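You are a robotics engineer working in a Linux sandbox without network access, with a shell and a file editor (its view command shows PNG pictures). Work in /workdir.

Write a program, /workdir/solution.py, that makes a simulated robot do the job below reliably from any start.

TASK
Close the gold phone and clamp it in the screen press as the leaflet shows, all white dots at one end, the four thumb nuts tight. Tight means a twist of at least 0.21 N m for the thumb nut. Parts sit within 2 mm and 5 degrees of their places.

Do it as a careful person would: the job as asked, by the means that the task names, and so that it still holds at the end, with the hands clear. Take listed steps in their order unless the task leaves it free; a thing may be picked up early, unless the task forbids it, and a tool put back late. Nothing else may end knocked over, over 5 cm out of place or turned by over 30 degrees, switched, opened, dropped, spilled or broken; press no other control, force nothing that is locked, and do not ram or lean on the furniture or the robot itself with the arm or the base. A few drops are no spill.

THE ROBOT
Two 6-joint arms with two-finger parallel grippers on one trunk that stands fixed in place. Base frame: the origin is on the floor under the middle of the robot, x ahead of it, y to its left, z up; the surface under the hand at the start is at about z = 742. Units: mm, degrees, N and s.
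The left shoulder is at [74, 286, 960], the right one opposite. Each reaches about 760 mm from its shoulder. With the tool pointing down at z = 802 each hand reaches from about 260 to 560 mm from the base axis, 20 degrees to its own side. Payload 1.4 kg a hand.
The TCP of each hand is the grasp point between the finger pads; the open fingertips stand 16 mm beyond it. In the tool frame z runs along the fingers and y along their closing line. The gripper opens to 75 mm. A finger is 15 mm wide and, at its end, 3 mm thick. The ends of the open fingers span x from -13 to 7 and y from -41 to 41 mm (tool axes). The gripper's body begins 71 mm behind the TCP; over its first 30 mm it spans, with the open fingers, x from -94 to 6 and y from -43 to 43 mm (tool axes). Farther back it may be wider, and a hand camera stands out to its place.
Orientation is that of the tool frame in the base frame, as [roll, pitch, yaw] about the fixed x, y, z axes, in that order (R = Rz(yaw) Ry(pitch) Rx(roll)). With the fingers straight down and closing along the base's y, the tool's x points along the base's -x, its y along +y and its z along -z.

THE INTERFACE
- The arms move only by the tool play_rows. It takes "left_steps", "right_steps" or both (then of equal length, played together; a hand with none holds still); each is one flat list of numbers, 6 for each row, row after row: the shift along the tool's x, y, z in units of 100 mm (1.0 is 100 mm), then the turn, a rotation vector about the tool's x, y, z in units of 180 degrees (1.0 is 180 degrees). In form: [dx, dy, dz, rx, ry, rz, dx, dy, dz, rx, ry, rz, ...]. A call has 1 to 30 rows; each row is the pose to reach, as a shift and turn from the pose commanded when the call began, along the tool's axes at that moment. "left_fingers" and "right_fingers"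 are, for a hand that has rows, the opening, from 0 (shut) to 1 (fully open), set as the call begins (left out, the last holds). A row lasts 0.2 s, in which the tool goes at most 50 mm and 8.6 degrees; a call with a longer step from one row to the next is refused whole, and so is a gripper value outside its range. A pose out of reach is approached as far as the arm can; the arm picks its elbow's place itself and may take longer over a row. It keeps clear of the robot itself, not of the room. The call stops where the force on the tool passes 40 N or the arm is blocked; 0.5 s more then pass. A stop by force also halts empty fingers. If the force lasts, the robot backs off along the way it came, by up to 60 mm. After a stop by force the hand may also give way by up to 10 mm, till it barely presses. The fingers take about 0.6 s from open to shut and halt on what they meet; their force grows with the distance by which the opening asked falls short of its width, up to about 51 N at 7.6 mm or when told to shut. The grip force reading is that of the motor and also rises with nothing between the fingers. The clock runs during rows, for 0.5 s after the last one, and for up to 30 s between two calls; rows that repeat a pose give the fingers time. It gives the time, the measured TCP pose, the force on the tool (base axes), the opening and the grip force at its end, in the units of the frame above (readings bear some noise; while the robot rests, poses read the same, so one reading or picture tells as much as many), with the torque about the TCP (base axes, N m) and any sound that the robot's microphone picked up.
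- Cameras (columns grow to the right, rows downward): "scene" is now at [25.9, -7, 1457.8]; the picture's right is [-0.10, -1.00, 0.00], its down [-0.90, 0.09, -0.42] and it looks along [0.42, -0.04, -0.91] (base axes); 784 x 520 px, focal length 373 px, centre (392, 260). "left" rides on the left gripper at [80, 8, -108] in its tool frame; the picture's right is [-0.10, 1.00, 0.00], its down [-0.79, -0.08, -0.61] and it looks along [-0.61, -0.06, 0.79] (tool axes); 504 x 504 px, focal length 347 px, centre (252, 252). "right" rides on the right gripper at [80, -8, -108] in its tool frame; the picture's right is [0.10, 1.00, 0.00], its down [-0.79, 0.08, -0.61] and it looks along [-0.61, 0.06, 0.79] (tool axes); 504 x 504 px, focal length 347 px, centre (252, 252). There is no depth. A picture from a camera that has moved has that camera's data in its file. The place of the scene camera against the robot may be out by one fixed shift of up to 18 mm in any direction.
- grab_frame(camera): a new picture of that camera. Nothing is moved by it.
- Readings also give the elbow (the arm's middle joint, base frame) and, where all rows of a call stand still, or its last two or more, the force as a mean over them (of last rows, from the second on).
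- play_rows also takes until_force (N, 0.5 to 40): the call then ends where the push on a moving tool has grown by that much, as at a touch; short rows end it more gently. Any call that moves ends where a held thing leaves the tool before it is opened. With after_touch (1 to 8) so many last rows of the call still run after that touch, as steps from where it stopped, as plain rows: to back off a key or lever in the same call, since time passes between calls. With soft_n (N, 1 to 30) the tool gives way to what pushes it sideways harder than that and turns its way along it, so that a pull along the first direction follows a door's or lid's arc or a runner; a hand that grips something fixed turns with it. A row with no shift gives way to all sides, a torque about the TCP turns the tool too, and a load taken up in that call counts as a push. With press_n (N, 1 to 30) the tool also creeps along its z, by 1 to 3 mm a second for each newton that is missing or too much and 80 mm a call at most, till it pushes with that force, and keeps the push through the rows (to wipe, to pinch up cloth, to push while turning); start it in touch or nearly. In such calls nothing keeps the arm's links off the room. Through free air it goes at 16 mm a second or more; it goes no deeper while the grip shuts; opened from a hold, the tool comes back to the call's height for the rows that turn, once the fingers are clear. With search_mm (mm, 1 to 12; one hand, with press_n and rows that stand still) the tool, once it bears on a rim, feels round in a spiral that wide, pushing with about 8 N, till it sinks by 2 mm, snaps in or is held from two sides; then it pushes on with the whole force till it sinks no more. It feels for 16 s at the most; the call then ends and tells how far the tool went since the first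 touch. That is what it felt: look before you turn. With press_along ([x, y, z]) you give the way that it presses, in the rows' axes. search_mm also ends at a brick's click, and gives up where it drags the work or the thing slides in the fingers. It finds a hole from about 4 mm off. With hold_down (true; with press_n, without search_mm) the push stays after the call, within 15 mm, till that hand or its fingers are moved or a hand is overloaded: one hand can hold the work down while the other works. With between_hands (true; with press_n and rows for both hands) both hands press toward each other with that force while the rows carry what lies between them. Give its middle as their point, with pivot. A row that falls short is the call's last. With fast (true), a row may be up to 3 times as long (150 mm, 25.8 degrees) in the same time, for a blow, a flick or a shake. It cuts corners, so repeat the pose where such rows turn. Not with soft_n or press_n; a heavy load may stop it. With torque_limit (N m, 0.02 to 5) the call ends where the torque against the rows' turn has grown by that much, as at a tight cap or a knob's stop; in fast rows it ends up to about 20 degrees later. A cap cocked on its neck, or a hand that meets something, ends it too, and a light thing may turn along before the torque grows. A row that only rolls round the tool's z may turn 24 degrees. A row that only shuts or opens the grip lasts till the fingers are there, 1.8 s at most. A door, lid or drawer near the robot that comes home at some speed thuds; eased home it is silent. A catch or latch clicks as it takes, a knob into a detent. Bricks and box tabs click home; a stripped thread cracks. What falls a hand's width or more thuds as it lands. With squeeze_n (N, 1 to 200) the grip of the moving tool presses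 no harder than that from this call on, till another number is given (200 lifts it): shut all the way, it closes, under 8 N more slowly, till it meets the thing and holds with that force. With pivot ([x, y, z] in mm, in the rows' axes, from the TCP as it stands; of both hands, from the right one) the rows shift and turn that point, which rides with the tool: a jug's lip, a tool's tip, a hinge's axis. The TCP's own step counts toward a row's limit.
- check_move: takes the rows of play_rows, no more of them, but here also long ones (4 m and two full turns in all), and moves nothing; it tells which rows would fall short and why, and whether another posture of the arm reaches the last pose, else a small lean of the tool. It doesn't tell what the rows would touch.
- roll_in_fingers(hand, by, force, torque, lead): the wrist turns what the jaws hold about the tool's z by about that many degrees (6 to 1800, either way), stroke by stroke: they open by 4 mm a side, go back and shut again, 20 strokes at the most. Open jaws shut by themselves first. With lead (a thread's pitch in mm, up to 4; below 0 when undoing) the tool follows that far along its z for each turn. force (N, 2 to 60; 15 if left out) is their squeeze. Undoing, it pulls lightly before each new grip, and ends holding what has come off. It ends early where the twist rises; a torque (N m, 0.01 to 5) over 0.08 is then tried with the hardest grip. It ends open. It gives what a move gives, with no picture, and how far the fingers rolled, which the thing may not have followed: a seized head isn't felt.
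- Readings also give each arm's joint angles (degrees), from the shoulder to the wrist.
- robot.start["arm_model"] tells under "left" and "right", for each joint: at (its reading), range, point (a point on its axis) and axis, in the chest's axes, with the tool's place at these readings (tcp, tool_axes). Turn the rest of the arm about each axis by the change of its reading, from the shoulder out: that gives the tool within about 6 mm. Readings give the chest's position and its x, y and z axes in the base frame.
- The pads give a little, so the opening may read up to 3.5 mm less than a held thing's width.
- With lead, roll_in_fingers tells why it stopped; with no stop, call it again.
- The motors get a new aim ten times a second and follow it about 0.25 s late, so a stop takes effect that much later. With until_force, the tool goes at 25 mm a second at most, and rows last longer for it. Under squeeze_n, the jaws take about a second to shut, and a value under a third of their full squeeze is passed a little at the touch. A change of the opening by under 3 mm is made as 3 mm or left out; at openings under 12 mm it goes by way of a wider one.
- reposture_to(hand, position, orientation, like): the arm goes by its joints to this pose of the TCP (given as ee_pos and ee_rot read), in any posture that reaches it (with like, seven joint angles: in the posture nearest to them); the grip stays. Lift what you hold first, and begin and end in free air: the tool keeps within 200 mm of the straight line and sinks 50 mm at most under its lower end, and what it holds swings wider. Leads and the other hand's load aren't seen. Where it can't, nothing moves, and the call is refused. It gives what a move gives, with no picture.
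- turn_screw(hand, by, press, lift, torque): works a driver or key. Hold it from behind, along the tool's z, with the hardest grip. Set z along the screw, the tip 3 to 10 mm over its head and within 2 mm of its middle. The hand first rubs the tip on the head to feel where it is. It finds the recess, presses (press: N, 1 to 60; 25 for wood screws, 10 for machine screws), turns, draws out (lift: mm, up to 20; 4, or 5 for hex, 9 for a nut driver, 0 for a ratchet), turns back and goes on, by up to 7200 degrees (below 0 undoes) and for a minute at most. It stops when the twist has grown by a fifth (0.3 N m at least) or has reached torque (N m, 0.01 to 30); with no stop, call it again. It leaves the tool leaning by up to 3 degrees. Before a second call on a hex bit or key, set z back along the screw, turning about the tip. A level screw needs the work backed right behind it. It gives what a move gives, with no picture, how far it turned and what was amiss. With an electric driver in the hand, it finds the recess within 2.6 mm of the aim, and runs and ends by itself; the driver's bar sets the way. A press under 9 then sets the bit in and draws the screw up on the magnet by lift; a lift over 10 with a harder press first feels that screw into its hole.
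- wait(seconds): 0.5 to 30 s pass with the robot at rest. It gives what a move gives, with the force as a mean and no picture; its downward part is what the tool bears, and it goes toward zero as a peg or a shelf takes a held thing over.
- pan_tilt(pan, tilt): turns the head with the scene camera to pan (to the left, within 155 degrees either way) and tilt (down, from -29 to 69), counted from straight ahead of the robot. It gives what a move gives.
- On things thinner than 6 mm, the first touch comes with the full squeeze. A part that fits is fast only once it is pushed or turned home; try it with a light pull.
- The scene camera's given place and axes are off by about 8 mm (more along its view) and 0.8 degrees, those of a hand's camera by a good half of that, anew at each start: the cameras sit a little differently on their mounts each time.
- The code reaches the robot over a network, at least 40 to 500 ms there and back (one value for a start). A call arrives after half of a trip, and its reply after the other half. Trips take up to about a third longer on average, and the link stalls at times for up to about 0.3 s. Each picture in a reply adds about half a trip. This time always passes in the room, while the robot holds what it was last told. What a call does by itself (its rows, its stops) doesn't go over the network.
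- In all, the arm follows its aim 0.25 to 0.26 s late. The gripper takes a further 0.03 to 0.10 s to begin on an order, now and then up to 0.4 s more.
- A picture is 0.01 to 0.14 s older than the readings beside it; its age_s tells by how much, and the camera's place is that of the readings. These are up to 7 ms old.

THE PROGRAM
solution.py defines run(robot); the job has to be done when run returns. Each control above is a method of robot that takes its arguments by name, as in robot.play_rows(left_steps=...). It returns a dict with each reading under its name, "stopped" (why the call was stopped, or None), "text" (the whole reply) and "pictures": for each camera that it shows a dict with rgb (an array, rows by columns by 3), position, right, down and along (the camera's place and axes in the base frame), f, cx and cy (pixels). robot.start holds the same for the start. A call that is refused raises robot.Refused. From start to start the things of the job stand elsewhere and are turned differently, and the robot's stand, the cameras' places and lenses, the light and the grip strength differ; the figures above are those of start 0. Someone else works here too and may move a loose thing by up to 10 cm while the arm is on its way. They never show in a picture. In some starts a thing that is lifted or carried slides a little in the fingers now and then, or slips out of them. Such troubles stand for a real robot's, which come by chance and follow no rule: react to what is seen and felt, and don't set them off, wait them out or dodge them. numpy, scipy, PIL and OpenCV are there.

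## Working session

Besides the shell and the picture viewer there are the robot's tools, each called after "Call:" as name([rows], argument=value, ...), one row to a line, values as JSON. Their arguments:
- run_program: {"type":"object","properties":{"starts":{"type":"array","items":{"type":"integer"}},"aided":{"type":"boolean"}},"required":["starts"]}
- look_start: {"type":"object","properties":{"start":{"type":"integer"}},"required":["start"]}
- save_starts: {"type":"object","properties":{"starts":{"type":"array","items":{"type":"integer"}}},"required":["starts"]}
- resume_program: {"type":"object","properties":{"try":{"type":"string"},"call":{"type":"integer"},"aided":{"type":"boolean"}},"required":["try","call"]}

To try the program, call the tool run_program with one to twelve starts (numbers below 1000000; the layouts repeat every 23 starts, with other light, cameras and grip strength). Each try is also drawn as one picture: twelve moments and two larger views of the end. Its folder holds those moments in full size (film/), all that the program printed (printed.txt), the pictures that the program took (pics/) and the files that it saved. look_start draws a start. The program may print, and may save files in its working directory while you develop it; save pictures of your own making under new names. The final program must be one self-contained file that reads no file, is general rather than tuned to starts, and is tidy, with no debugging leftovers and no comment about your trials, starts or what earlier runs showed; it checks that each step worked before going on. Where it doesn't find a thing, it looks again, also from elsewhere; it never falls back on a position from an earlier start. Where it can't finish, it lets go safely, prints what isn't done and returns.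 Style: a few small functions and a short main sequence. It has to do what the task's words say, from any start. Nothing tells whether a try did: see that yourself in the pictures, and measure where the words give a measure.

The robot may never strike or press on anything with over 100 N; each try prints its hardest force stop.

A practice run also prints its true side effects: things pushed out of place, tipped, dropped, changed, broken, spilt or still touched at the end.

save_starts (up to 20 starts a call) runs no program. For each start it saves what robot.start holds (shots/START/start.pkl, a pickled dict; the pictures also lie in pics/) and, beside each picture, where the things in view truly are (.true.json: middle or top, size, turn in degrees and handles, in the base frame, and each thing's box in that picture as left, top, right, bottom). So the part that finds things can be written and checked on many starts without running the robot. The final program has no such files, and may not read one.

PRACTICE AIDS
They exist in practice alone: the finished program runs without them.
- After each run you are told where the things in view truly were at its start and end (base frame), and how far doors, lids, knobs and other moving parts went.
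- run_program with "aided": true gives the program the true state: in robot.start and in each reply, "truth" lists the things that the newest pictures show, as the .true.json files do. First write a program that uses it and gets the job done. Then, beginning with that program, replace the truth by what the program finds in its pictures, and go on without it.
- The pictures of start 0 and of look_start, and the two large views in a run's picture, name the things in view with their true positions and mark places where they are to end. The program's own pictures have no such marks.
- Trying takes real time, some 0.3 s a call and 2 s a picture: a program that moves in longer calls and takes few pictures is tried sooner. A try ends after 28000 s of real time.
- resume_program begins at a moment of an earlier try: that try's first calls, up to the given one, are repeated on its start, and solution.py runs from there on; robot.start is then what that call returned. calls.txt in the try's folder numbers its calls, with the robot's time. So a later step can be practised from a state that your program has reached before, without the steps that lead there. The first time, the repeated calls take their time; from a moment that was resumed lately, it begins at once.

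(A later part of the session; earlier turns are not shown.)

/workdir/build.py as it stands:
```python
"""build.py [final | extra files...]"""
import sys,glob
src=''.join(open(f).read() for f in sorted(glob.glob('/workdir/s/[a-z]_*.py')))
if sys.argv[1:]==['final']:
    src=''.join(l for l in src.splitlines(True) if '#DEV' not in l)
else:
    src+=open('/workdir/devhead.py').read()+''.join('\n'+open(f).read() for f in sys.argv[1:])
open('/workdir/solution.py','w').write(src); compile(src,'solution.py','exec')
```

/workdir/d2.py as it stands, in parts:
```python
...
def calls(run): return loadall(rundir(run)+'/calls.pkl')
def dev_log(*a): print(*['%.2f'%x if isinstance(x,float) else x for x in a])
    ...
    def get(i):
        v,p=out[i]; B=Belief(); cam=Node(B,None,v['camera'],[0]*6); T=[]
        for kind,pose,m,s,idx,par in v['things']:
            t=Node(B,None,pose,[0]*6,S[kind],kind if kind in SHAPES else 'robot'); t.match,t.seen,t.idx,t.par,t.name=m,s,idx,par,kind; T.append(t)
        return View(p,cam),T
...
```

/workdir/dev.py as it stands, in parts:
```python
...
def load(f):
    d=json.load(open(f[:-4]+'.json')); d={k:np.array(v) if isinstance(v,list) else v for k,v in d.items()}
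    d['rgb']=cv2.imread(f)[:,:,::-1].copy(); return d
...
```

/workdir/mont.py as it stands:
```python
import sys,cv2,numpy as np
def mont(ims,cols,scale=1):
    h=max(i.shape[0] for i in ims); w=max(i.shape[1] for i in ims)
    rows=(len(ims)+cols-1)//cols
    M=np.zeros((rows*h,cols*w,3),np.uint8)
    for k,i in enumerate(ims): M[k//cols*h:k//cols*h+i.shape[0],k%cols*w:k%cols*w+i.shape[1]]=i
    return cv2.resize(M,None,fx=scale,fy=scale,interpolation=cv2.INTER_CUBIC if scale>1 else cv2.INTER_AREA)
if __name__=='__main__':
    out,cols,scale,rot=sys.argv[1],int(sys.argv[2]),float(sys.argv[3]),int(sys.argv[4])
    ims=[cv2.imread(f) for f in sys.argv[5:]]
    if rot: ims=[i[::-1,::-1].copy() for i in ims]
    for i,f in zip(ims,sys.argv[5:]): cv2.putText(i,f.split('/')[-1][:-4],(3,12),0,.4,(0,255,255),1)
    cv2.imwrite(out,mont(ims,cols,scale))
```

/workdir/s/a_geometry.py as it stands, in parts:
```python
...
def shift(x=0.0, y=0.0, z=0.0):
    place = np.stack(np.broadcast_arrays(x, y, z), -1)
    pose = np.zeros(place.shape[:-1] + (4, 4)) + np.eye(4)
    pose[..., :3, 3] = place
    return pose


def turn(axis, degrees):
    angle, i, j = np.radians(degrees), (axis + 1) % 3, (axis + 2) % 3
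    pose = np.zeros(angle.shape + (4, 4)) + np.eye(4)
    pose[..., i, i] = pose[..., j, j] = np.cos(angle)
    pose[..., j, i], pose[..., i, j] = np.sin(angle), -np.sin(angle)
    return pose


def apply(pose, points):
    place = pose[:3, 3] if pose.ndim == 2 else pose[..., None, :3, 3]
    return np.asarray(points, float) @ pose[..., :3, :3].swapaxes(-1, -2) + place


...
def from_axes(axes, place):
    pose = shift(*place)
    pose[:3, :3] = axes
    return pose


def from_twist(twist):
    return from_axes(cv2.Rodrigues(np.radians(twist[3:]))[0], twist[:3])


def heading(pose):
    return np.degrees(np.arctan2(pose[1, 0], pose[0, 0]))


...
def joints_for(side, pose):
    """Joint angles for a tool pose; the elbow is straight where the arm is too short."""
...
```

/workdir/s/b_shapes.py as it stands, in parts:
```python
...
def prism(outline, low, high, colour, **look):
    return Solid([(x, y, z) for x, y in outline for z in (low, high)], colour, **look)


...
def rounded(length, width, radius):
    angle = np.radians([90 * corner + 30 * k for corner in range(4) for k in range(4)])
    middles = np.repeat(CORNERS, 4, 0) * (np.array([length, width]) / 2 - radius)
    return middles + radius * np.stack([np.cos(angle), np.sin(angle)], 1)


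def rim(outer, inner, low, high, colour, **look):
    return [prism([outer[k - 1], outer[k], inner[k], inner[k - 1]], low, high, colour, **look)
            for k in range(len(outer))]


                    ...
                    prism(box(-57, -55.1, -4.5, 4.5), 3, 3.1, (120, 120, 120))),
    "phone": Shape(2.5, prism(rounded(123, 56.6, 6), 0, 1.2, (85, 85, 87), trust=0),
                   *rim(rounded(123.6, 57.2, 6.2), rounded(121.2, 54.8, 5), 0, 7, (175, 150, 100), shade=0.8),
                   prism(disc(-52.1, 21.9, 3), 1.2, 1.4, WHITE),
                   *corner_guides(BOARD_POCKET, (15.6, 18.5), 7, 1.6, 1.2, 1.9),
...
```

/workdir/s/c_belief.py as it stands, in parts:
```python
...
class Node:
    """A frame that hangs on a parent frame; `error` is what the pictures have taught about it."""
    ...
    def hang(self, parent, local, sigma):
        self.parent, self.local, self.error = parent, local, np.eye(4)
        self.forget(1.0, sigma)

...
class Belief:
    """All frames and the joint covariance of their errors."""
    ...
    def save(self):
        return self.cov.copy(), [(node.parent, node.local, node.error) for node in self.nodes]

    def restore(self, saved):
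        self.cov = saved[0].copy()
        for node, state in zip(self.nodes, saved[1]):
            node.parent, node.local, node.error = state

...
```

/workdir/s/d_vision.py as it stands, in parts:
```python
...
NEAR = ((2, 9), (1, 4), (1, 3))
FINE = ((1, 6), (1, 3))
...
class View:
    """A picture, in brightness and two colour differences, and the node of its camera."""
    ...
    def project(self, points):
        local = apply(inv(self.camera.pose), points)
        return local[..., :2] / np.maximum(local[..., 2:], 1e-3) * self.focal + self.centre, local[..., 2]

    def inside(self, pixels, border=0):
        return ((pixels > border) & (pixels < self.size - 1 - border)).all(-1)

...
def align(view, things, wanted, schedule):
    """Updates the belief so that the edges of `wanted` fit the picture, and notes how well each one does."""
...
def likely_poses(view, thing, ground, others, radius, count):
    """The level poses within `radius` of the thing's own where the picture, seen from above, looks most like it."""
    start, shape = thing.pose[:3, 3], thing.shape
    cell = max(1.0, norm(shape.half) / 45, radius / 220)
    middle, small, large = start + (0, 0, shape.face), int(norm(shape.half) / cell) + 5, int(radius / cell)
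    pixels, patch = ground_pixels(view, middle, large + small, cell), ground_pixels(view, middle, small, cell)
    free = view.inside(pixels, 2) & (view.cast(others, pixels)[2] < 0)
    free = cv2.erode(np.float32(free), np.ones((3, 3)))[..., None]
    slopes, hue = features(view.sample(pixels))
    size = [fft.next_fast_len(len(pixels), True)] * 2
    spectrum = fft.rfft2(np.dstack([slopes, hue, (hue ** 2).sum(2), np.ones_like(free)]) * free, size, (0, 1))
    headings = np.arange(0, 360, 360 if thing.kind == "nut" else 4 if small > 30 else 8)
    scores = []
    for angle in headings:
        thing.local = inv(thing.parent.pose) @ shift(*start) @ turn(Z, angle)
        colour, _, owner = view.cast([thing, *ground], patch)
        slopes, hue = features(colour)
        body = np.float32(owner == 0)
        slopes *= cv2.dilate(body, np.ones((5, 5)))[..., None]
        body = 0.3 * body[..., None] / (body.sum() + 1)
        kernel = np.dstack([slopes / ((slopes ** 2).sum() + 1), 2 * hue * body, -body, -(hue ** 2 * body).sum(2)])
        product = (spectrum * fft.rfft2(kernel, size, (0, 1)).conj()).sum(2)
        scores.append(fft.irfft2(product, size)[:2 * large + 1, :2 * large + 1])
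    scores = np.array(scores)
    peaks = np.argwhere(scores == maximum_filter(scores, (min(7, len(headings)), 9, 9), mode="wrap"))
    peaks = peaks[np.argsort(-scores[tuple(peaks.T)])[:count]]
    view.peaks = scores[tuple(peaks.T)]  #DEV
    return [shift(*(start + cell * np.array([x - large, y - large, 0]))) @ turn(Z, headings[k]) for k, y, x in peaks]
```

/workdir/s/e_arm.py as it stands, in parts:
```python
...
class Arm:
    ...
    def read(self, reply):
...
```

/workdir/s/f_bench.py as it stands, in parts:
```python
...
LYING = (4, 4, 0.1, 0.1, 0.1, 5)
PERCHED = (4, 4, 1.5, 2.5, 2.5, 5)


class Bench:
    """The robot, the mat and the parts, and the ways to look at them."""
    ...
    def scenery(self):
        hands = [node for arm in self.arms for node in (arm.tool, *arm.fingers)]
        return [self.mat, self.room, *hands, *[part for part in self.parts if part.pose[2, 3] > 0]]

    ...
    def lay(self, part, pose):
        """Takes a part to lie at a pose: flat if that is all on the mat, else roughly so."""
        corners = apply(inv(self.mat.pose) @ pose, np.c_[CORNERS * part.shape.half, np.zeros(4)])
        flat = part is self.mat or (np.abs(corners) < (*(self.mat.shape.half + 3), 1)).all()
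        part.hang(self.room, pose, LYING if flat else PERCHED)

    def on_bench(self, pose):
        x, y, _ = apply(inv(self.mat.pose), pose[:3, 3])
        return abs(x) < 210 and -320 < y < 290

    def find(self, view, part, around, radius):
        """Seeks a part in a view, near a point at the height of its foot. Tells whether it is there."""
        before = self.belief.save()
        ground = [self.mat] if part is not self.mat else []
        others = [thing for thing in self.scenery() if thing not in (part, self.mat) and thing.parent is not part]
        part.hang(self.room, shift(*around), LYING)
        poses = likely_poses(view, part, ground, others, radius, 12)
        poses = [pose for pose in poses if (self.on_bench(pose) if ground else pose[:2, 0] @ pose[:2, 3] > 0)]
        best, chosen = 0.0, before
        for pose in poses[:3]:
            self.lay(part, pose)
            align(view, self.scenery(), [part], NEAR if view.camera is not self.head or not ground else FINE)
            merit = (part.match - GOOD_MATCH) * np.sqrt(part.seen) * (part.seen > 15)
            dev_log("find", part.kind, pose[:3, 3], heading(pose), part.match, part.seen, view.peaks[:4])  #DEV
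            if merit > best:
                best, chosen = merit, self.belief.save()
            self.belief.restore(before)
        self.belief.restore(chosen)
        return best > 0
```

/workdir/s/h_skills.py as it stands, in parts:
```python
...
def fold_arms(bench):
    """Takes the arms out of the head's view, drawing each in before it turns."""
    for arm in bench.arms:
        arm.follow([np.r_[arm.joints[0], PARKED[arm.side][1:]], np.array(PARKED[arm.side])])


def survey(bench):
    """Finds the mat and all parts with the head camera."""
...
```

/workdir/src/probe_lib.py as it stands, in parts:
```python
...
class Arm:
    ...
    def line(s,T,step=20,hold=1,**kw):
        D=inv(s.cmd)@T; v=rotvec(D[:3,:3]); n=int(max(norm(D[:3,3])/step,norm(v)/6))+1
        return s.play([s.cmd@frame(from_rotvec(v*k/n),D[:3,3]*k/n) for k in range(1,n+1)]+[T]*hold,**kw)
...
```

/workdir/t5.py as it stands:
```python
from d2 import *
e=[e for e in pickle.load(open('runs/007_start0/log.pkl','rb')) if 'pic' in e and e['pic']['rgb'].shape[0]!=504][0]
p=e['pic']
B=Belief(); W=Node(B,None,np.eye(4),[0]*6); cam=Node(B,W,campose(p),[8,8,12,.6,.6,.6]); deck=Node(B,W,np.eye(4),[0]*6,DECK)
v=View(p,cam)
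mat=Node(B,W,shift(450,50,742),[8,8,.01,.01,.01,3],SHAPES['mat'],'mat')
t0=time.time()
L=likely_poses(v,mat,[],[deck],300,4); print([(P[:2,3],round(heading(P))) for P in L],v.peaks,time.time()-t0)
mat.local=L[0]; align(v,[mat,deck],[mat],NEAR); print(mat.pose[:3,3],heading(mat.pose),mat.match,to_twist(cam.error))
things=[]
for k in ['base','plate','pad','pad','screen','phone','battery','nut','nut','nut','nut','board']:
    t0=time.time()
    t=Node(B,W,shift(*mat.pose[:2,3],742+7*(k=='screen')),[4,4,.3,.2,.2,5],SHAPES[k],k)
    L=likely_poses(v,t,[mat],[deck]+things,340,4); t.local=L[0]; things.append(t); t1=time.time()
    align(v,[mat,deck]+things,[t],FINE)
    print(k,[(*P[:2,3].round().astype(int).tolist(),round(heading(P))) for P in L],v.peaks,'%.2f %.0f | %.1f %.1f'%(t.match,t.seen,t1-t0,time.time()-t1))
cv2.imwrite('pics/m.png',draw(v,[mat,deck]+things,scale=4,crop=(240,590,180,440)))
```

View /workdir/pics/m.png

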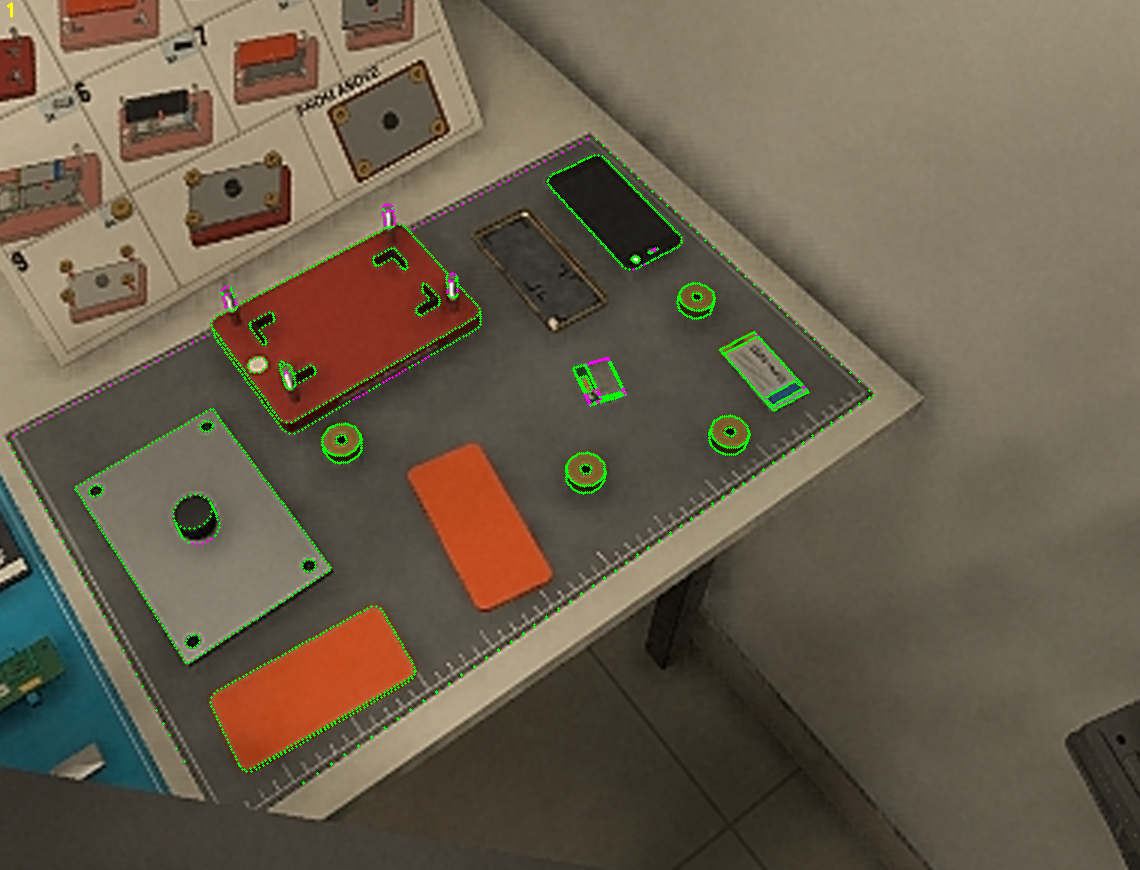

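```bash
cd /workdir; cat ba.py | head -60; python3 - <<'E'
import pickle
d=pickle.load(open('/workdir/ba0.pkl','rb')); print(type(d), [type(x) for x in d], len(d[0]), d[1][:1] if isinstance(d[1],list) else '')
E
```

```text
from geo import *
import geo,copy
from scipy.spatial import cKDTree
def dsamples(build,g,names,sh):
    S0=sh.samples[:,:3]; base=build(g); idx=[]
    A=[];B=[];I=[]
    for si,s in enumerate(base):
        for a,b,_,_ in s.edges:
            A.append(a);B.append(b);I.append((si,norm(s.corners-a,axis=1).argmin(),norm(s.corners-b,axis=1).argmin()))
    A=np.array(A);B=np.array(B);D=B-A
    for p in S0:
        t=np.clip(((p-A)*D).sum(1)/(D*D).sum(1),0,1); k=norm(A+t[:,None]*D-p,axis=1).argmin(); idx.append((*I[k],t[k]))
    out=[]
    for n in names:
        g2=dict(g); g2[n]+=.01; s2=build(g2)
        out.append([((s2[si].corners[a]-base[si].corners[a])*(1-t)+(s2[si].corners[b]-base[si].corners[b])*t)/.01 for si,a,b,t in idx])
    return np.array(out),cKDTree(S0)
def bundle(V,W,kinds,fixed,iters,lens=False):
  for it,(reach,width) in enumerate(iters):
    cols={};n=0;DS={}
    for k in kinds:
        sh=shape(k)
        for t in W:
            if t.kind==k: t.shape=sh
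        names=[x for x in G[k] if (k,x) not in fixed]; DS[k]=(names,*dsamples(getattr(geo,k),G[k],names,sh)); cols[k]=n; n+=len(names)
    sig=[.7]*n
    for t in W: cols[t]=n; n+=6; sig+=[3,3,1 if t.kind in('screen','board') else .001,.001,.001,1]
    for v,H in V: cols[v]=n; n+=6; sig+=[3,3,3,1,1,1]
    cols['lens']=n; n+=4; sig+=[.05,.05,3,3] if lens else [1e-6]*4
    Hs=np.diag(np.array(sig)**-2.); b=np.zeros(n); rs=[]
    for v,H in V:
        E=Edges(v,W+H,W,1,reach); off,q=E.nearest(np.zeros(len(E.owner)),width*1.5); w=E.weight*q/(1+(off/width)**2)**2
        J=np.zeros((len(off),n)); jac=lambda c:np.c_[E.pull,np.radians(np.cross(E.points-c,E.pull))]
        J[:,cols[v]:cols[v]+6]=-jac(v.pose[:3,3])
        d=E.pixels-v.centre; J[:,-4]=(d*E.normal).sum(1); J[:,-3]=J[:,-4]*(d*d).sum(1)/v.f**2; J[:,-2:]=E.normal
        for i,t in enumerate(W):
            m=E.owner==i
            if not m.any(): continue
            J[m,cols[t]:cols[t]+6]=jac(t.pose[:3,3])[m]
            if t.kind in DS and len(DS[t.kind][0]):
                names,D,tree=DS[t.kind]; j=tree.query(apply(inv(t.pose),E.points[m]))[1]
                J[m,cols[t.kind]:cols[t.kind]+len(names)]=np.einsum('pnc,nc->np',D[:,j],E.pull[m]@t.pose[:3,:3])
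        Hs+=J.T@(J*w[:,None]); b+=J.T@(w*off); rs.append(np.sqrt((w*off**2).sum()/w.sum()))
    x=np.linalg.solve(Hs,b); print(it,np.mean(rs),x[-4:].round(4).tolist())
    if lens: return
    for k in kinds:
        for j,nm in enumerate(DS[k][0]): G[k][nm]=round(G[k][nm]+x[cols[k]+j],3)
    for t in W+[v for v,H in V]: t.pose=nudged(t.pose,x[cols[t]:cols[t]+6],t.pose[:3,3].copy())
  print(np.array(rs))
if __name__=='__main__':
    P=pics('005_start0'); W=world(pickle.load(open('runs/005_start0/log.pkl','rb'))[0]['start']['truth'])
    m=frame(rot(2,45))@frame(p=(310,-283,742)); W+=[Thing('mat',shape('mat'),m),Thing('table',shape('table'),m)]
    V=[]
    for e in P[1:]:
        v=View(e['pic'],cam(e['pic'])); T=e['T']@frame(p=[3.5,2.1,1] if e['side']=='left' else [-3.7,-1.5,-.5])
        H=[Thing('robot',Shape(fingers(G['fingers'],e['w'])),T),Thing('robot',shape('body'),T)]
        align(v,W+H,W,[([v]+H,v.pose[:3,3],[10,10,10,3,3,3])],WIDE); V.append((v,H))
    fixed={('phone','h'),('nut','h'),('plate','kh'),('base','sh'),('battery','h'),('screen','h'),('board','ch'),('phone','z0'),('pad','h')}
    K=['base','pad','plate','mat','phone','screen','battery','board','nut']
    bundle(V,W,K,fixed,[(12,8)]*3+[(8,4)]*4+[(5,2)]*4+[(4,1)]*4)
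<class 'tuple'> [<class 'list'>, <class 'list'>] 32 [('base', array([[ 4.01617934e-01,  9.15807313e-01, -2.50607449e-05,
         4.66341539e+02],
       [-9.15807311e-01,  4.01617935e-01,  6.51713841e-05,
         7.23132631e+01],
       [ 6.97492747e-05, -3.22318324e-06,  9.99999998e-01,
         7.42003634e+02],
       [ 0.00000000e+00,  0.00000000e+00,  0.00000000e+00,
         1.00000000e+00]]))]
```

```bash
cd /workdir; cat > t7.py <<'E'
from d2 import *
d=pickle.load(open('ba0.pkl','rb'))
P=[e for e in pickle.load(open('runs/005_start0/log.pkl','rb')) if 'pic' in e][1:]
ph=[p for k,p in d[1] if k=='phone'][0]; mt=[p for k,p in d[1] if k=='mat'][0]
# cross-section of the long walls: paint each view's colour onto the (y,z) plane
ims=[]
for e,C in zip(P,d[0]):
    C=C if isinstance(C,np.ndarray) else C[0]
    v=View(e['pic'],Node(Belief(),None,C,[0]*6))
    for ax,half in ((1,29),(0,62)):
      for s in (1,-1):
        yy,zz=np.meshgrid(np.arange(half-8,half+4,1/16),np.arange(10,-2,-1/16))
        eye=apply(inv(ph),C[:3,3]); c=np.clip(eye[1-ax],-(8 if ax==0 else 30),8 if ax==0 else 30)
        acc=[]
        for x in c+np.arange(-3,4):
            pts=np.dstack([0*yy+x,s*yy,zz] if ax else [s*yy,0*yy+x,zz]); px,dp=v.project(apply(ph,pts))
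            if not v.inside(px).all() or dp.mean()>215 or px[...,1].max()>215: break
            acc.append(cv2.remap(v.rgb,*np.moveaxis(px.astype(np.float32),-1,0),cv2.INTER_CUBIC))
        else:
            im=np.clip(np.mean(acc,0),0,255).astype(np.uint8)[:,:,::-1].copy()
            cv2.rectangle(im,(6*16,3*16),(8*16,10*16),(0,255,0)); cv2.line(im,(0,int(8.8*16)),(96,int(8.8*16)),(0,255,0)); cv2.putText(im,'xy'[ax],(2,12),0,.5,(0,255,255)); ims.append(im)
print(len(ims)); cv2.imwrite('pics/m.png',mont(ims[:24],6))
E
python3 t7.py
```

```text
21
```

View /workdir/pics/m.png

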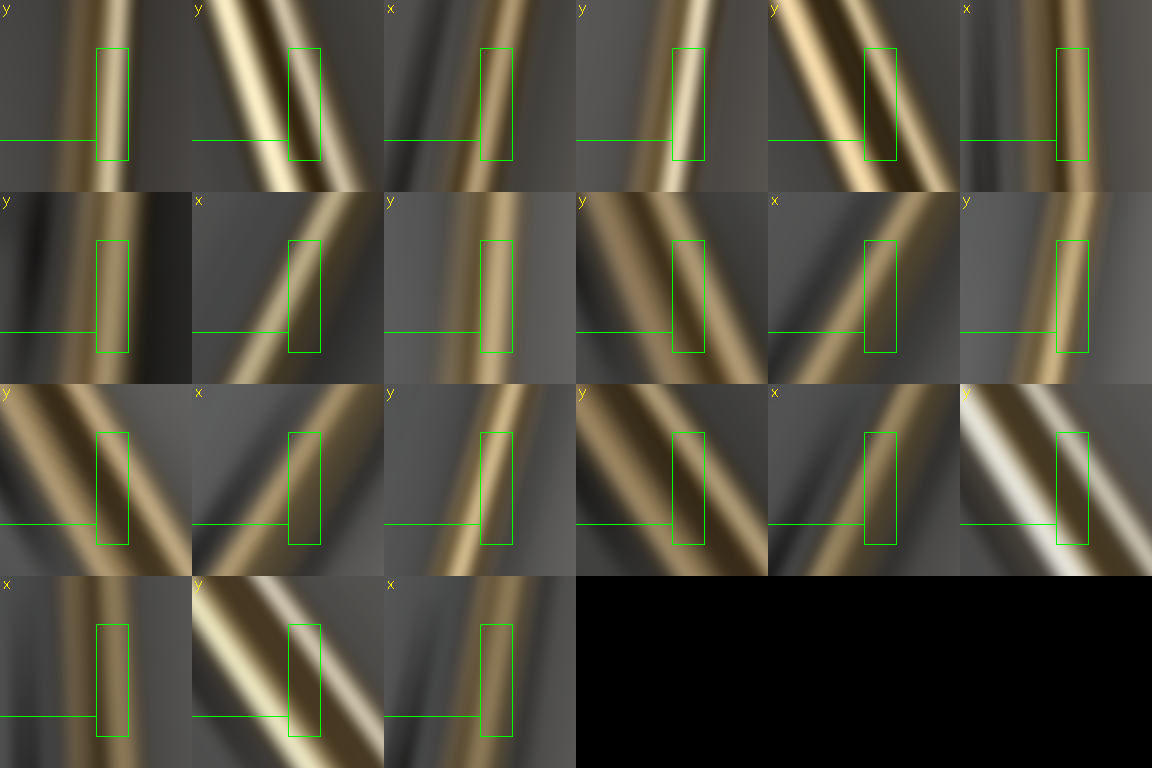

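```bash
cd /workdir; python3 - <<'E'
import re
def sub(f,a,b):
    s=open(f).read(); assert s.count(a)==1,(f,a,s.count(a)); open(f,'w').write(s.replace(a,b))
open('ed.py','w').write('''def sub(f,a,b):
    import glob
    f=glob.glob('/workdir/s/'+f+'_*')[0] if len(f)==1 else f
    s=open(f).read(); assert s.count(a)==1,(f,a,s.count(a)); open(f,'w').write(s.replace(a,b))
def func(f,name,text):
    """replace a def (any indent) by text"""
    import glob,re
    f=glob.glob('/workdir/s/'+f+'_*')[0] if len(f)==1 else f
    L=open(f).read().split('\\n'); I=[i for i,l in enumerate(L) if re.match(r'\\s*(def|class) '+name+r'[(:]',l)]; assert len(I)==1,(name,I)
    i=I[0]; ind=len(L[i])-len(L[i].lstrip()); j=i+1
    while j<len(L) and (not L[j].strip() or len(L[j])-len(L[j].lstrip())>ind): j+=1
    while not L[j-1].strip(): j-=1
    if not text:
        while j<len(L)-1 and not L[j].strip(): j+=1
    open(f,'w').write('\\n'.join(L[:i]+(text.strip('\\n').split('\\n') if text else [])+L[j:]))
''')
from ed import *
sub('b','''prism(rounded(123, 56.6, 6), 0, 1.2, (85, 85, 87), trust=0),
                   *rim(rounded(123.6, 57.2, 6.2), rounded(121.2, 54.8, 5), 0, 7, (175, 150, 100), shade=0.8),
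''','''prism(rounded(123.5, 57.5, 7), 1, 1.1, (150, 125, 85), trust=0),
                   *rim(rounded(124, 58, 7), rounded(120.8, 54.8, 5.4), 1, 7, (200, 170, 115), shade=0.42, trust=0.6),
                   prism(rounded(116, 50, 3), 1.1, 1.2, (85, 85, 87), trust=0.3),
''')
sub('d','''    view.peaks = scores[tuple(peaks.T)]  #DEV
    return [shift(*(start + cell * np.array([x - large, y - large, 0]))) @ turn(Z, headings[k]) for k, y, x in peaks]''',
'''    return [(scores[k, y, x], shift(*(start + cell * np.array([x - large, y - large, 0]))) @ turn(Z, headings[k]))
            for k, y, x in peaks]''')
sub('d','''"""The level poses within `radius` of the thing's own where the picture, seen from above, looks most like it."""''','''"""Likeness and pose where the picture, seen from above, looks most like a thing, within `radius` of it."""''')
func('f','find','''
    def find(self, view, part, around, radius):
        """Seeks a part in a view, near a point at the height of its foot. Tells whether it is there."""
        before = self.belief.save()
        ground = [self.mat] if part is not self.mat else []
        others = [thing for thing in self.scenery() if thing not in (part, self.mat) and thing.parent is not part]
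        part.hang(self.room, shift(*around), LYING)
        guesses = [(likeness, pose) for likeness, pose in likely_poses(view, part, ground, others, radius, 12)
                   if (self.on_bench(pose) if ground else pose[:2, 0] @ pose[:2, 3] > 0)]
        best, chosen = LEAST_MERIT.get(part.kind, 0.9), before
        for likeness, pose in guesses[:3]:
            if likeness > 0.7 * guesses[0][0]:
                self.lay(part, pose)
                align(view, self.scenery(), [part], NEAR if view.camera is not self.head or not ground else FINE)
                dev_log("find", part.kind, pose[:3, 3], heading(pose), part.match, part.seen, likeness)  #DEV
                if part.match + likeness > best and part.seen > 15:
                    best, chosen = part.match + likeness, self.belief.save()
                self.belief.restore(before)
        self.belief.restore(chosen)
        return chosen is not before
''')
sub('f','PERCHED = (4, 4, 1.5, 2.5, 2.5, 5)\n','PERCHED = (4, 4, 1.5, 2.5, 2.5, 5)\nLEAST_MERIT = {"nut": 1.15, "battery": 1.05, "board": 0.85, "phone": 0.75}\n')
E
cat > t8.py <<'E'
from d2 import *
class Fake:
    def __init__(s,run):
        s.C=calls(run); s.start=s.C[0][2]; s.i=0
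    def __getattr__(s,name):
        def call(**kw):
            s.i+=1
            while s.C[s.i][0]!=name: s.i+=1
            return s.C[s.i][2]
        return call
if __name__=='__main__':
    r=Fake(sys.argv[1]); b=Bench(r); fold_arms(b); survey(b)
E
python3 t8.py 010 | grep -v nut; python3 t5.py | grep phone; python3 build.py x1.py
```

```text
find mat [508.32 151.03 742.  ] 44.00 0.89 21.97 0.57605666
find base [573.04 244.79 742.  ] -44.00 0.90 156.49 0.80444837
find base [573.04 244.79 742.  ] 136.00 0.87 156.12 0.7646971
find plate [380.83 301.2  742.  ] 48.00 0.98 115.84 0.83310485
find plate [380.83 301.2  742.  ] -132.00 0.98 115.84 0.83310485
find pad [418.68 108.97 742.  ] -144.00 1.00 80.33 1.0268638
find pad [418.68 108.97 742.  ] 36.00 1.00 80.33 1.0268638
find pad [284.14 191.38 742.  ] 132.00 1.00 88.23 1.0137255
find pad [284.02 191.33 742.  ] 132.00 1.00 88.22 1.0136766
find pad [284.02 191.33 742.  ] -48.00 1.00 88.22 1.0136766
find screen [731.28  53.41 749.01] 44.00 0.94 46.76 0.8500999
find screen [729.6   51.73 749.01] -136.00 0.84 46.35 0.753869
find screen [748.1   68.55 749.01] 44.00 0.67 47.84 0.618341
find phone [662.4  105.78 742.01] 44.00 0.53 130.98 0.4442432
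find phone [662.4  105.78 742.01] -136.00 0.44 131.50 0.3684203
find battery [588.62 -82.52 742.01] -136.00 0.95 65.91 0.84960574
find board [558.35  40.36 742.01] 120.00 0.76 79.52 0.5908114Traceback (most recent call last):
  File "/workdir/t5.py", line 8, in <module>
    L=likely_poses(v,mat,[],[deck],300,4); print([(P[:2,3],round(heading(P))) for P in L],v.peaks,time.time()-t0)
                                                   ~^^^^^^
TypeError: tuple indices must be integers or slices, not tuple
```

Call:
run_program(starts=[3], aided=true)

```text
start 3: the program ran to its end; ended at 323 s after 143 calls; force stops 0; side effects: none; picture: runs/011_start3/film.png
truly, at the start (base frame, mm): screen press base middle [559.0, 240.0, 770.0], turned -44.0 degrees; pressing pad middle [269.0, 190.0, 744.0], turned -49.0 degrees; open gold phone middle [643.0, 99.0, 745.0], turned 43.0 degrees; small logic board middle [539.0, 36.0, 744.0], turned 117.0 degrees; narrow silver battery middle [568.0, -88.0, 744.0], turned -140.0 degrees; small phone screen middle [712.0, 46.0, 751.0], turned 43.0 degrees; pressing pad middle [402.0, 106.0, 744.0], turned 36.0 degrees; press plate middle [367.0, 298.0, 756.0], turned 47.0 degrees; thumb nut middle [451.0, 36.0, 749.0], turned -142.0 degrees; thumb nut middle [500.0, -64.0, 749.0], turned -179.0 degrees; thumb nut middle [623.0, -31.0, 749.0], turned -152.0 degrees; thumb nut middle [447.0, 216.0, 749.0], turned -28.0 degrees; shield can middle [194.0, 322.0, 744.0], turned -45.0 degrees; tablet main board middle [223.0, 400.0, 751.0], turned -45.0 degrees; tablet battery middle [325.0, 445.0, 745.0], turned -45.0 degrees; tablet battery middle [269.0, 502.0, 745.0], turned -45.0 degrees
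truly, at the end (base frame, mm): screen press base middle [559.0, 240.0, 770.0], turned -44.0 degrees; pressing pad middle [269.0, 190.0, 744.0], turned -49.0 degrees; open gold phone middle [643.0, 99.0, 745.0], turned 43.0 degrees; small logic board middle [539.0, 36.0, 744.0], turned 117.0 degrees; narrow silver battery middle [568.0, -88.0, 744.0], turned -140.0 degrees; small phone screen middle [712.0, 46.0, 751.0], turned 43.0 degrees; pressing pad middle [402.0, 106.0, 744.0], turned 36.0 degrees; press plate middle [367.0, 298.0, 756.0], turned 47.0 degrees; thumb nut middle [451.0, 36.0, 749.0], turned -142.0 degrees; thumb nut middle [500.0, -64.0, 749.0], turned -179.0 degrees; thumb nut middle [623.0, -31.0, 749.0], turned -152.0 degrees; thumb nut middle [447.0, 216.0, 749.0], turned -28.0 degrees; press leaflet middle [707.0, 384.0, 873.0], turned -41.0 degrees; tablet battery middle [325.0, 445.0, 745.0], turned -45.0 degrees; tablet main board middle [223.0, 400.0, 751.0], turned -45.0 degrees; shield can middle [194.0, 322.0, 744.0], turned -45.0 degrees
```

```bash
cd /workdir; grep -v " find " runs/011*/log.txt | cut -c1-190 | awk '!/pic (1[2-9]|2[0-9])/'
```

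```text
[0 0s] can read True /workdir/runs/011_start3
[5 8s]   pic 1 mat:0.89/22 base:0.87/156 plate:0.98/116 pad:1.00/88 pad:1.00/88 scree:0.68/48 phone:0.45/132 batte:0.94/66 nut:1.00/40 nut:1.00/44 nut:1.00/44 nut:1.00/44 board:0.78/80
[5 8s] MARK surveyed
[5 8s] route 10.00 1.90 62.60 [76.5 62.6]
[9 37s]   pic 2 mat:0.96/10 robot:0.89/48 robot:0.79/33 base:0.85/228 plate:1.00/13 pad:1.00/133 scree:0.59/45 phone:0.88/134 batte:0.94/115 nut:0.92/89 nut:0.88/77 nut:0.79/92 nut:0.80/91 b
[9 37s] route 0.00 0.00 76.15 [79.73 76.21]
[13 46s]   pic 3 mat:1.00/13 robot:0.81/48 robot:0.84/39 base:0.80/252 plate:0.83/156 pad:0.90/150 pad:0.71/77 scree:0.00/18 phone:0.89/78 nut:0.80/90 nut:0.83/83 board:0.91/136
[13 46s] right [[14.66  0.41  2.24 -0.35 -0.03 -0.11]
 [ 0.02 -0.02  0.01 -0.    0.   -0.28]
 [ 0.02 -0.02  0.02  0.    1.23 -0.  ]
 [-0.01 -0.02  0.   -0.01 -1.41 -0.01]
 [-0.02 -0.02  0.    0.    1.13 -0.02]
 [-0.02  0.    0.03 -0.38 -0.01 -0.  ]
 [-0.05  0.01  0.03 -0.03  0.01 -1.89]
 [-0.14  0.12 -0.1   0.02  0.09  0.03]
 [-5.1   1.24  1.    0.24  0.16  0.46]]
[13 46s] route 6.00 1.90 67.46 [67.46 82.92]
[14 51s] route 6.00 1.30 59.22 [ 67.69 100.98]
[18 58s]   pic 4 mat:0.91/15 robot:0.74/48 robot:0.77/47 base:0.66/99 plate:0.95/233 pad:0.98/125 pad:1.00/138 nut:0.87/23 nut:0.97/95
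[18 58s] route 0.00 0.00 63.60 [99.17 63.6 ]
[22 70s]   pic 5 mat:0.89/10 robot:0.92/39 robot:0.96/42 base:0.78/290 plate:0.89/156 pad:0.97/145 pad:0.86/66 scree:0.43/24 phone:0.59/93 batte:0.73/8 nut:0.83/70 nut:0.86/50 nut:0.85/89 bo
[22 70s] route 0.00 0.00 58.44 [62.24 62.64]
[26 79s]   pic 6 mat:1.00/14 robot:0.94/47 robot:0.86/43 base:0.80/92 plate:0.81/180 pad:0.99/115 pad:1.00/130 nut:0.89/92 nut:0.92/89
[26 79s] route 0.00 0.00 54.24 [65.15 65.1 ]
[30 88s]   pic 7 mat:0.97/9 robot:0.74/44 robot:0.80/44 base:0.71/239 plate:1.00/31 pad:0.94/162 pad:1.00/6 scree:0.55/78 phone:0.73/169 batte:0.55/20 nut:0.92/32 nut:0.85/63 nut:0.77/90 boa
[30 88s] left [[19.99 -1.34 -0.87 -0.22 -0.76  0.07]
 [ 0.05  0.03 -0.   -0.01  0.    0.17]
 [ 0.    0.03  0.07 -0.01  0.36  0.01]
 [ 0.    0.03  0.09  0.01  0.64  0.03]
 [ 0.    0.03 -0.15 -0.01  1.13  0.  ]
 [ 0.01  0.08 -0.13 -1.7  -0.02 -0.  ]
 [ 0.03 -0.08 -0.13  0.07 -0.02 -2.25]
 [ 0.76 -0.11 -0.1   0.03  0.15  0.15]
 [-0.99 -0.06 -9.09 -0.16 -0.21 -0.24]]
[30 88s] MARK calibrated
[30 88s] route 6.00 1.90 28.59 [65.36 28.59]
[33 95s]   pic 8 robot:0.80/53 robot:0.84/37 base:0.83/325 pad:0.94/53 phone:0.79/178 batte:0.75/33 nut:0.86/101 board:0.94/141
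[35 99s]   pic 9 robot:0.89/53 robot:0.76/38 base:0.81/341 pad:0.89/53 phone:0.90/110 batte:1.00/9 nut:0.85/100 board:0.94/142
[37 103s]   pic 10 robot:0.89/53 robot:0.88/34 base:0.86/292 pad:0.93/53 scree:0.00/9 phone:0.81/198 batte:0.75/61 nut:0.83/70 board:0.94/147
[39 107s]   pic 11 robot:0.88/53 robot:0.78/38 base:0.82/340 pad:0.94/56 phone:0.89/126 batte:1.00/15 nut:0.87/101 board:0.95/146
[89 190s] 10 35 
 [[-2.73  0.26 -6.3   0.67  0.15  1.16  0.03  0.95 -1.8   0.03 -0.04 -0.18  0.12  0.12  0.36]
 [ 0.29  0.12  0.13 -2.35  0.57 -0.92  0.44  1.53 -1.91 -0.03 -0.34  0.82 -0.25 -0.21  0.12]
 [-2.53  0.08 -2.65  0.06  0.74  2.27  0.63  0.68 -1.75  0.04 -0.58  0.54 -0.4  -0.18 -0.16]
 [ 2.12 -0.82 -0.19  2.5  -0.65  1.64  0.44  1.52 -1.58 -0.05  0.36 -0.99  0.52 -0.08  0.18]
 [ 1.    0.09  5.   -0.74  0.32 -3.15  0.84  1.87 -2.3  -0.03 -0.05  0.85 -0.8  -0.16 -0.13]
 [-3.34  0.37 -8.09  0.42  0.77  0.33 -0.05  0.48 -1.23  0.06  0.15 -0.35  0.24 -0.06  0.26]]
[107 235s] 10 4 
 [[ 1.97 -0.52  1.59  0.92  0.72  2.5   0.17  2.33 -2.37  0.11 -0.18 -0.23  0.2   0.06  0.15]
 [ 1.64  1.12  3.13  2.61 -0.01  3.    0.22  2.64 -2.46 -0.01 -0.07 -0.67  0.11 -0.11  0.05]
 [ 1.01 -1.83 -1.35 -1.98  0.97 -0.76  0.29  1.59 -1.92  0.14 -0.28  0.63 -0.2   0.18  0.13]
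 [-1.11  0.06  2.5  -1.12  0.49 -1.99  1.26  0.73 -1.74  0.06  0.33 -0.09  0.23  0.06  0.05]
 [ 3.09  0.75  4.27 -2.91  0.33 -6.11  0.54  2.38 -2.12 -0.01  0.58  0.48 -0.13 -0.07  0.08]
 [-3.53 -1.21 -8.51 -0.8  -0.34 -2.55 -0.58  1.29 -1.96 -0.07  0.07  0.46 -0.4  -0.04 -0.08]]
[125 276s] 30 35 
 [[ -1.71   1.81   2.93   2.11   0.67   1.35   2.76   3.26  -5.94   0.1    0.1   -0.43   0.04   0.08   0.45]
 [  1.5   -0.67  -3.12  -0.56  -0.51   5.85   1.19   4.3   -5.6   -0.06  -0.91   0.25   0.24   0.02   0.01]
 [  2.95  -1.31   7.76  -4.35   1.39  -6.63  -1.3   11.18  -8.82   0.06   0.4    0.82   0.05   0.02   0.26]
 [ -3.7    1.04  -4.42   0.76  -0.29   1.91   1.98   2.95  -5.67   0.04  -0.05  -0.38   0.35   0.08  -0.39]
 [  0.78  -0.33   0.52   0.68  -0.59  -0.64   1.63   4.37  -5.93  -0.07   0.27  -0.33   0.12  -0.02  -0.01]
 [  2.11  -0.54 -39.31  -7.63   1.78  20.36  -8.42  14.58  -7.76   0.04  -1.55  -1.54   3.9   -0.11  -0.02]]
[143 323s] 30 10 
 [[ -6.92   2.11  18.26  -0.42   0.89  -0.27   3.03   6.47 -10.94   0.07  -0.07   0.17  -0.06  -0.08   0.11]
 [ -2.56   0.32  -0.58   1.77   0.28   1.23   1.84   3.48  -5.39   0.06   0.48  -1.14   0.73   0.02   0.06]
 [  1.97  -0.97   0.46   1.37  -0.32   0.25   0.87   5.49  -6.32  -0.01   0.06  -0.16  -0.16  -0.02  -0.11]
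 [  0.95  -1.03  -0.36  -1.76   0.07  -3.35  -0.06   6.87  -6.58   0.01   0.49  -0.1    0.28   0.02  -0.05]
 [ 10.33   0.72 -21.16   5.9   -0.44   0.76   0.37   1.5    1.09  -0.05  -0.24   0.2   -1.47   0.06   0.1 ]
 [-20.35  -0.5    0.15   1.16  -0.23  -0.4   -0.31   7.22 -12.54  -0.06   0.07  -0.03  -0.29  -0.18  -0.11]]
```

```bash
cd /workdir; cat >> d2.py <<'E'
def meas(r,side): return from_axes(Rotation.from_euler('xyz',r[side+'_ee_rot'],degrees=True).as_matrix(),r[side+'_ee_pos'])
def chain(run,side):
    C=calls(run); cmd=meas(C[0][2],side); out=[]; q=joints_for(side,cmd)
    for name,kw,r,n in C[1:]:
        if name=='play_rows' and side+'_steps' in kw:
            rows=np.reshape(kw[side+'_steps'],(-1,6))*np.repeat((100,180),3)
            P=np.array([cmd]+[cmd@from_twist(x) for x in rows]); cmd=P[-1]
            if 'now the measured' in r['text']: cmd=meas(r,side)
            out.append(dict(n=n,Q=joints_for(side,P),q0=q,q=joints_for(side,meas(r,side)),r=r,kw=kw)); q=out[-1]['q']
    return out
E
python3 - <<'E'
from d2 import *
for c in chain('011','left'):
    if 31<=c['n']<=100: print(c['n'],len(c['Q'])-1,'from',c['q0']-c['Q'][-1],'to',c['q']-c['Q'][-1],c['Q'][-1][1:4].round())
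E
```

```text
31 9 from [-28.33 -41.73  71.1  -46.51 -20.18 -30.01] to [-0.05  0.08 -0.92  0.63 -0.22 -0.06] [55. 40. 78.]
32 14 from [-0.07  0.1  -1.01  0.62 -0.14 -0.12] to [ 0.05  0.51 -1.08  0.49  0.11  0.01] [55. 40. 78.]
34 14 from [-0.07  0.55 -1.83  1.06  0.28 -0.04] to [ 0.    0.46  0.68 -0.43  0.11  0.07] [55. 41. 78.]
36 14 from [ 0.51  0.56  2.55 -1.45  0.1   0.18] to [ 0.02  0.46 -1.18  0.57 -0.01 -0.09] [55. 39. 79.]
38 14 from [-0.38  0.27 -3.18  1.25 -0.11 -0.36] to [-0.13  0.43 -0.57  0.38 -0.02  0.18] [55. 41. 78.]
40 14 from [-0.36  0.57  0.06  0.58 -0.06  0.48] to [-0.04  0.09  0.07  0.13 -0.15 -0.05] [55. 40. 78.]
42 14 from [ 0.27  0.03  0.18 -0.17 -0.29 -0.14] to [ 0.02  0.57 -1.    0.6  -0.    0.02] [55. 40. 78.]
44 14 from [ 0.    0.63 -1.32  0.54  0.23 -0.19] to [-0.01  0.52 -0.12  0.28  0.11  0.04] [55. 41. 78.]
46 14 from [-0.26  0.51  0.39  0.43 -0.15 -0.08] to [ 0.05  0.01 -1.21  0.56  0.1   0.02] [55. 40. 78.]
48 4 from [ 0.31 -0.4  -2.24  0.78  0.32  0.3 ] to [ 0.14  0.44 -0.98  0.33  0.07 -0.08] [56. 41. 78.]
50 4 from [ 0.14  0.44 -0.98  0.33  0.07 -0.08] to [-0.28  0.32  0.29  0.16  0.06 -0.15] [56. 41. 78.]
52 4 from [-0.28  0.32  0.29  0.16  0.06 -0.15] to [-0.15  0.72  0.31 -0.2  -0.06  0.07] [56. 41. 78.]
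54 5 from [-0.15  0.72  0.31 -0.2  -0.06  0.07] to [-0.07 -0.24  0.2  -0.17  0.08  0.01] [56. 41. 78.]
56 4 from [-0.07 -0.24  0.2  -0.17  0.08  0.01] to [-0.08  0.28 -0.28  0.23  0.09 -0.08] [56. 41. 78.]
58 4 from [-0.08  0.28 -0.28  0.23  0.09 -0.08] to [ 0.05  0.21  0.01 -0.21  0.08 -0.06] [56. 41. 78.]
60 4 from [ 0.05  0.21  0.01 -0.21  0.08 -0.06] to [ 0.05  0.26 -0.57  0.33  0.09  0.04] [56. 41. 78.]
62 4 from [ 0.05  0.26 -0.57  0.33  0.09  0.04] to [ 0.04  0.27 -0.47  0.31  0.05  0.04] [56. 41. 78.]
64 4 from [ 0.04  0.27 -0.47  0.31  0.05  0.04] to [-0.02  0.25 -0.35  0.22 -0.17  0.08] [56. 41. 78.]
66 4 from [-0.02  0.25 -0.35  0.22 -0.17  0.08] to [-0.02  0.36 -0.92  0.54 -0.01 -0.03] [56. 41. 78.]
68 4 from [-0.02  0.36 -0.92  0.54 -0.01 -0.03] to [-0.01  0.39 -0.36  0.38 -0.01 -0.2 ] [56. 41. 78.]
70 4 from [-0.01  0.39 -0.36  0.38 -0.01 -0.2 ] to [-0.14  0.5  -0.34  0.35 -0.04 -0.13] [56. 41. 78.]
72 5 from [ -7.2    7.29 -10.75  17.5  -11.33 -16.07] to [-0.07  0.19 -0.65  0.75 -0.09  0.3 ] [49. 52. 61.]
73 14 from [-0.07  0.19 -0.65  0.75 -0.09  0.3 ] to [-0.02  0.38 -0.5   0.29 -0.09 -0.14] [49. 52. 61.]
74 3 from [-0.08  0.34 -1.44  2.09 -0.36 -0.25] to [ 0.01  0.33 -0.66  0.41  0.02  0.21] [49. 52. 59.]
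75 9 from [  2.11   0.12   2.72 -11.92  12.26  49.93] to [ 0.09  0.18 -0.79  0.39  0.16  0.22] [49. 49. 71.]
76 14 from [ 0.09  0.18 -0.79  0.39  0.16  0.22] to [ 0.07  0.44 -0.62  0.34  0.18 -0.01] [49. 49. 71.]
77 3 from [ 0.09 -0.03 -2.09  2.26  0.26  0.03] to [-0.03  0.07  0.26  0.09 -0.2   0.01] [50. 51. 69.]
78 4 from [ 0.44  6.82 -9.76 11.77  0.99 -2.58] to [ 0.2   0.1   0.46 -0.24  0.24  0.12] [43. 61. 58.]
79 14 from [ 0.2   0.1   0.46 -0.24  0.24  0.12] to [0.04 0.36 0.1  0.17 0.16 0.06] [43. 61. 58.]
80 3 from [ 0.06 -0.27 -0.57  1.92  0.32  0.21] to [ 0.08 -0.22  0.65 -0.23 -0.02 -0.11] [43. 61. 56.]
81 14 from [  7.39   2.19  -0.7  -10.16 -13.04 -80.19] to [ 0.11  0.43 -0.06  0.33 -0.12  0.25] [41. 63. 66.]
82 14 from [ 0.11  0.43 -0.06  0.33 -0.12  0.25] to [-0.07  0.53 -0.14 -0.13  0.04 -0.06] [41. 63. 66.]
83 3 from [-0.11 -0.05 -1.48  1.67 -0.01 -0.11] to [-0.05  0.74 -0.94  0.61  0.1   0.21] [42. 64. 64.]
84 5 from [  1.52  -9.21  18.05 -13.45  13.84   5.94] to [ 0.15  0.51 -0.93  0.61  0.01  0.08] [52. 45. 78.]
85 14 from [ 0.15  0.51 -0.93  0.61  0.01  0.08] to [-0.04 -0.04 -0.28  0.42 -0.03  0.09] [52. 45. 78.]
86 3 from [-0.08 -0.91 -2.1   2.7  -0.24  0.13] to [-0.07 -0.12  0.62 -0.4  -0.2  -0.04] [52. 47. 76.]
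87 9 from [ 1.16 -9.35 21.08 -8.16 -3.16 47.19] to [-0.08  0.25  0.22 -0.3   0.01 -0.24] [62. 26. 83.]
88 14 from [-0.08  0.25  0.22 -0.3   0.01 -0.24] to [-0.07 -0.01  1.55 -0.65 -0.03 -0.2 ] [62. 26. 83.]
89 3 from [-0.1   0.05  1.05  0.59 -0.04 -0.48] to [-0.02  0.15  1.18 -0.4  -0.1   0.06] [62. 27. 82.]
90 10 from [ -7.5   13.28 -21.09  10.09 -18.14 -59.79] to [-0.2   0.42 -0.02 -0.01 -0.14 -0.16] [48. 49. 72.]
91 14 from [-0.2   0.42 -0.02 -0.01 -0.14 -0.16] to [-0.01  0.55  0.1   0.06  0.12  0.01] [48. 49. 72.]
92 5 from [ 0.03  0.38 -2.23  2.43  0.4   0.2 ] to [ 0.09  0.37 -0.13  0.26  0.18  0.16] [49. 51. 69.]
93 11 from [  0.76 -10.14  20.26 -20.91  21.76  53.24] to [-0.02  0.2  -0.49  0.24  0.19 -0.11] [59. 31. 91.]
94 14 from [-0.02  0.2  -0.49  0.24  0.19 -0.11] to [ 0.1   0.44 -0.46  0.33  0.01  0.1 ] [59. 31. 91.]
95 6 from [ 0.21  0.19 -3.05  2.76 -0.1   0.17] to [ 0.09  0.34 -1.08  0.42 -0.1   0.15] [59. 34. 88.]
96 7 from [  1.    20.69 -34.95  37.74  -6.32  14.77] to [ 0.04  0.12  0.23  0.04 -0.08 -0.06] [39. 67. 51.]
97 14 from [ 0.04  0.12  0.23  0.04 -0.08 -0.06] to [-0.16  0.74 -0.65  0.27 -0.21 -0.16] [39. 67. 51.]
98 5 from [-0.44  0.44 -2.22  2.19 -0.48 -0.42] to [-0.02  0.45 -0.    0.07 -0.03 -0.02] [39. 69. 49.]
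99 7 from [  0.91  -5.2   12.59 -25.12   4.55 -28.86] to [ 0.02  0.65 -0.79  0.33  0.08 -0.09] [45. 56. 74.]
100 14 from [ 0.02  0.65 -0.79  0.33  0.08 -0.09] to [-0.12  0.11 -0.18  0.2   0.01 -0.12] [45. 56. 74.]
```

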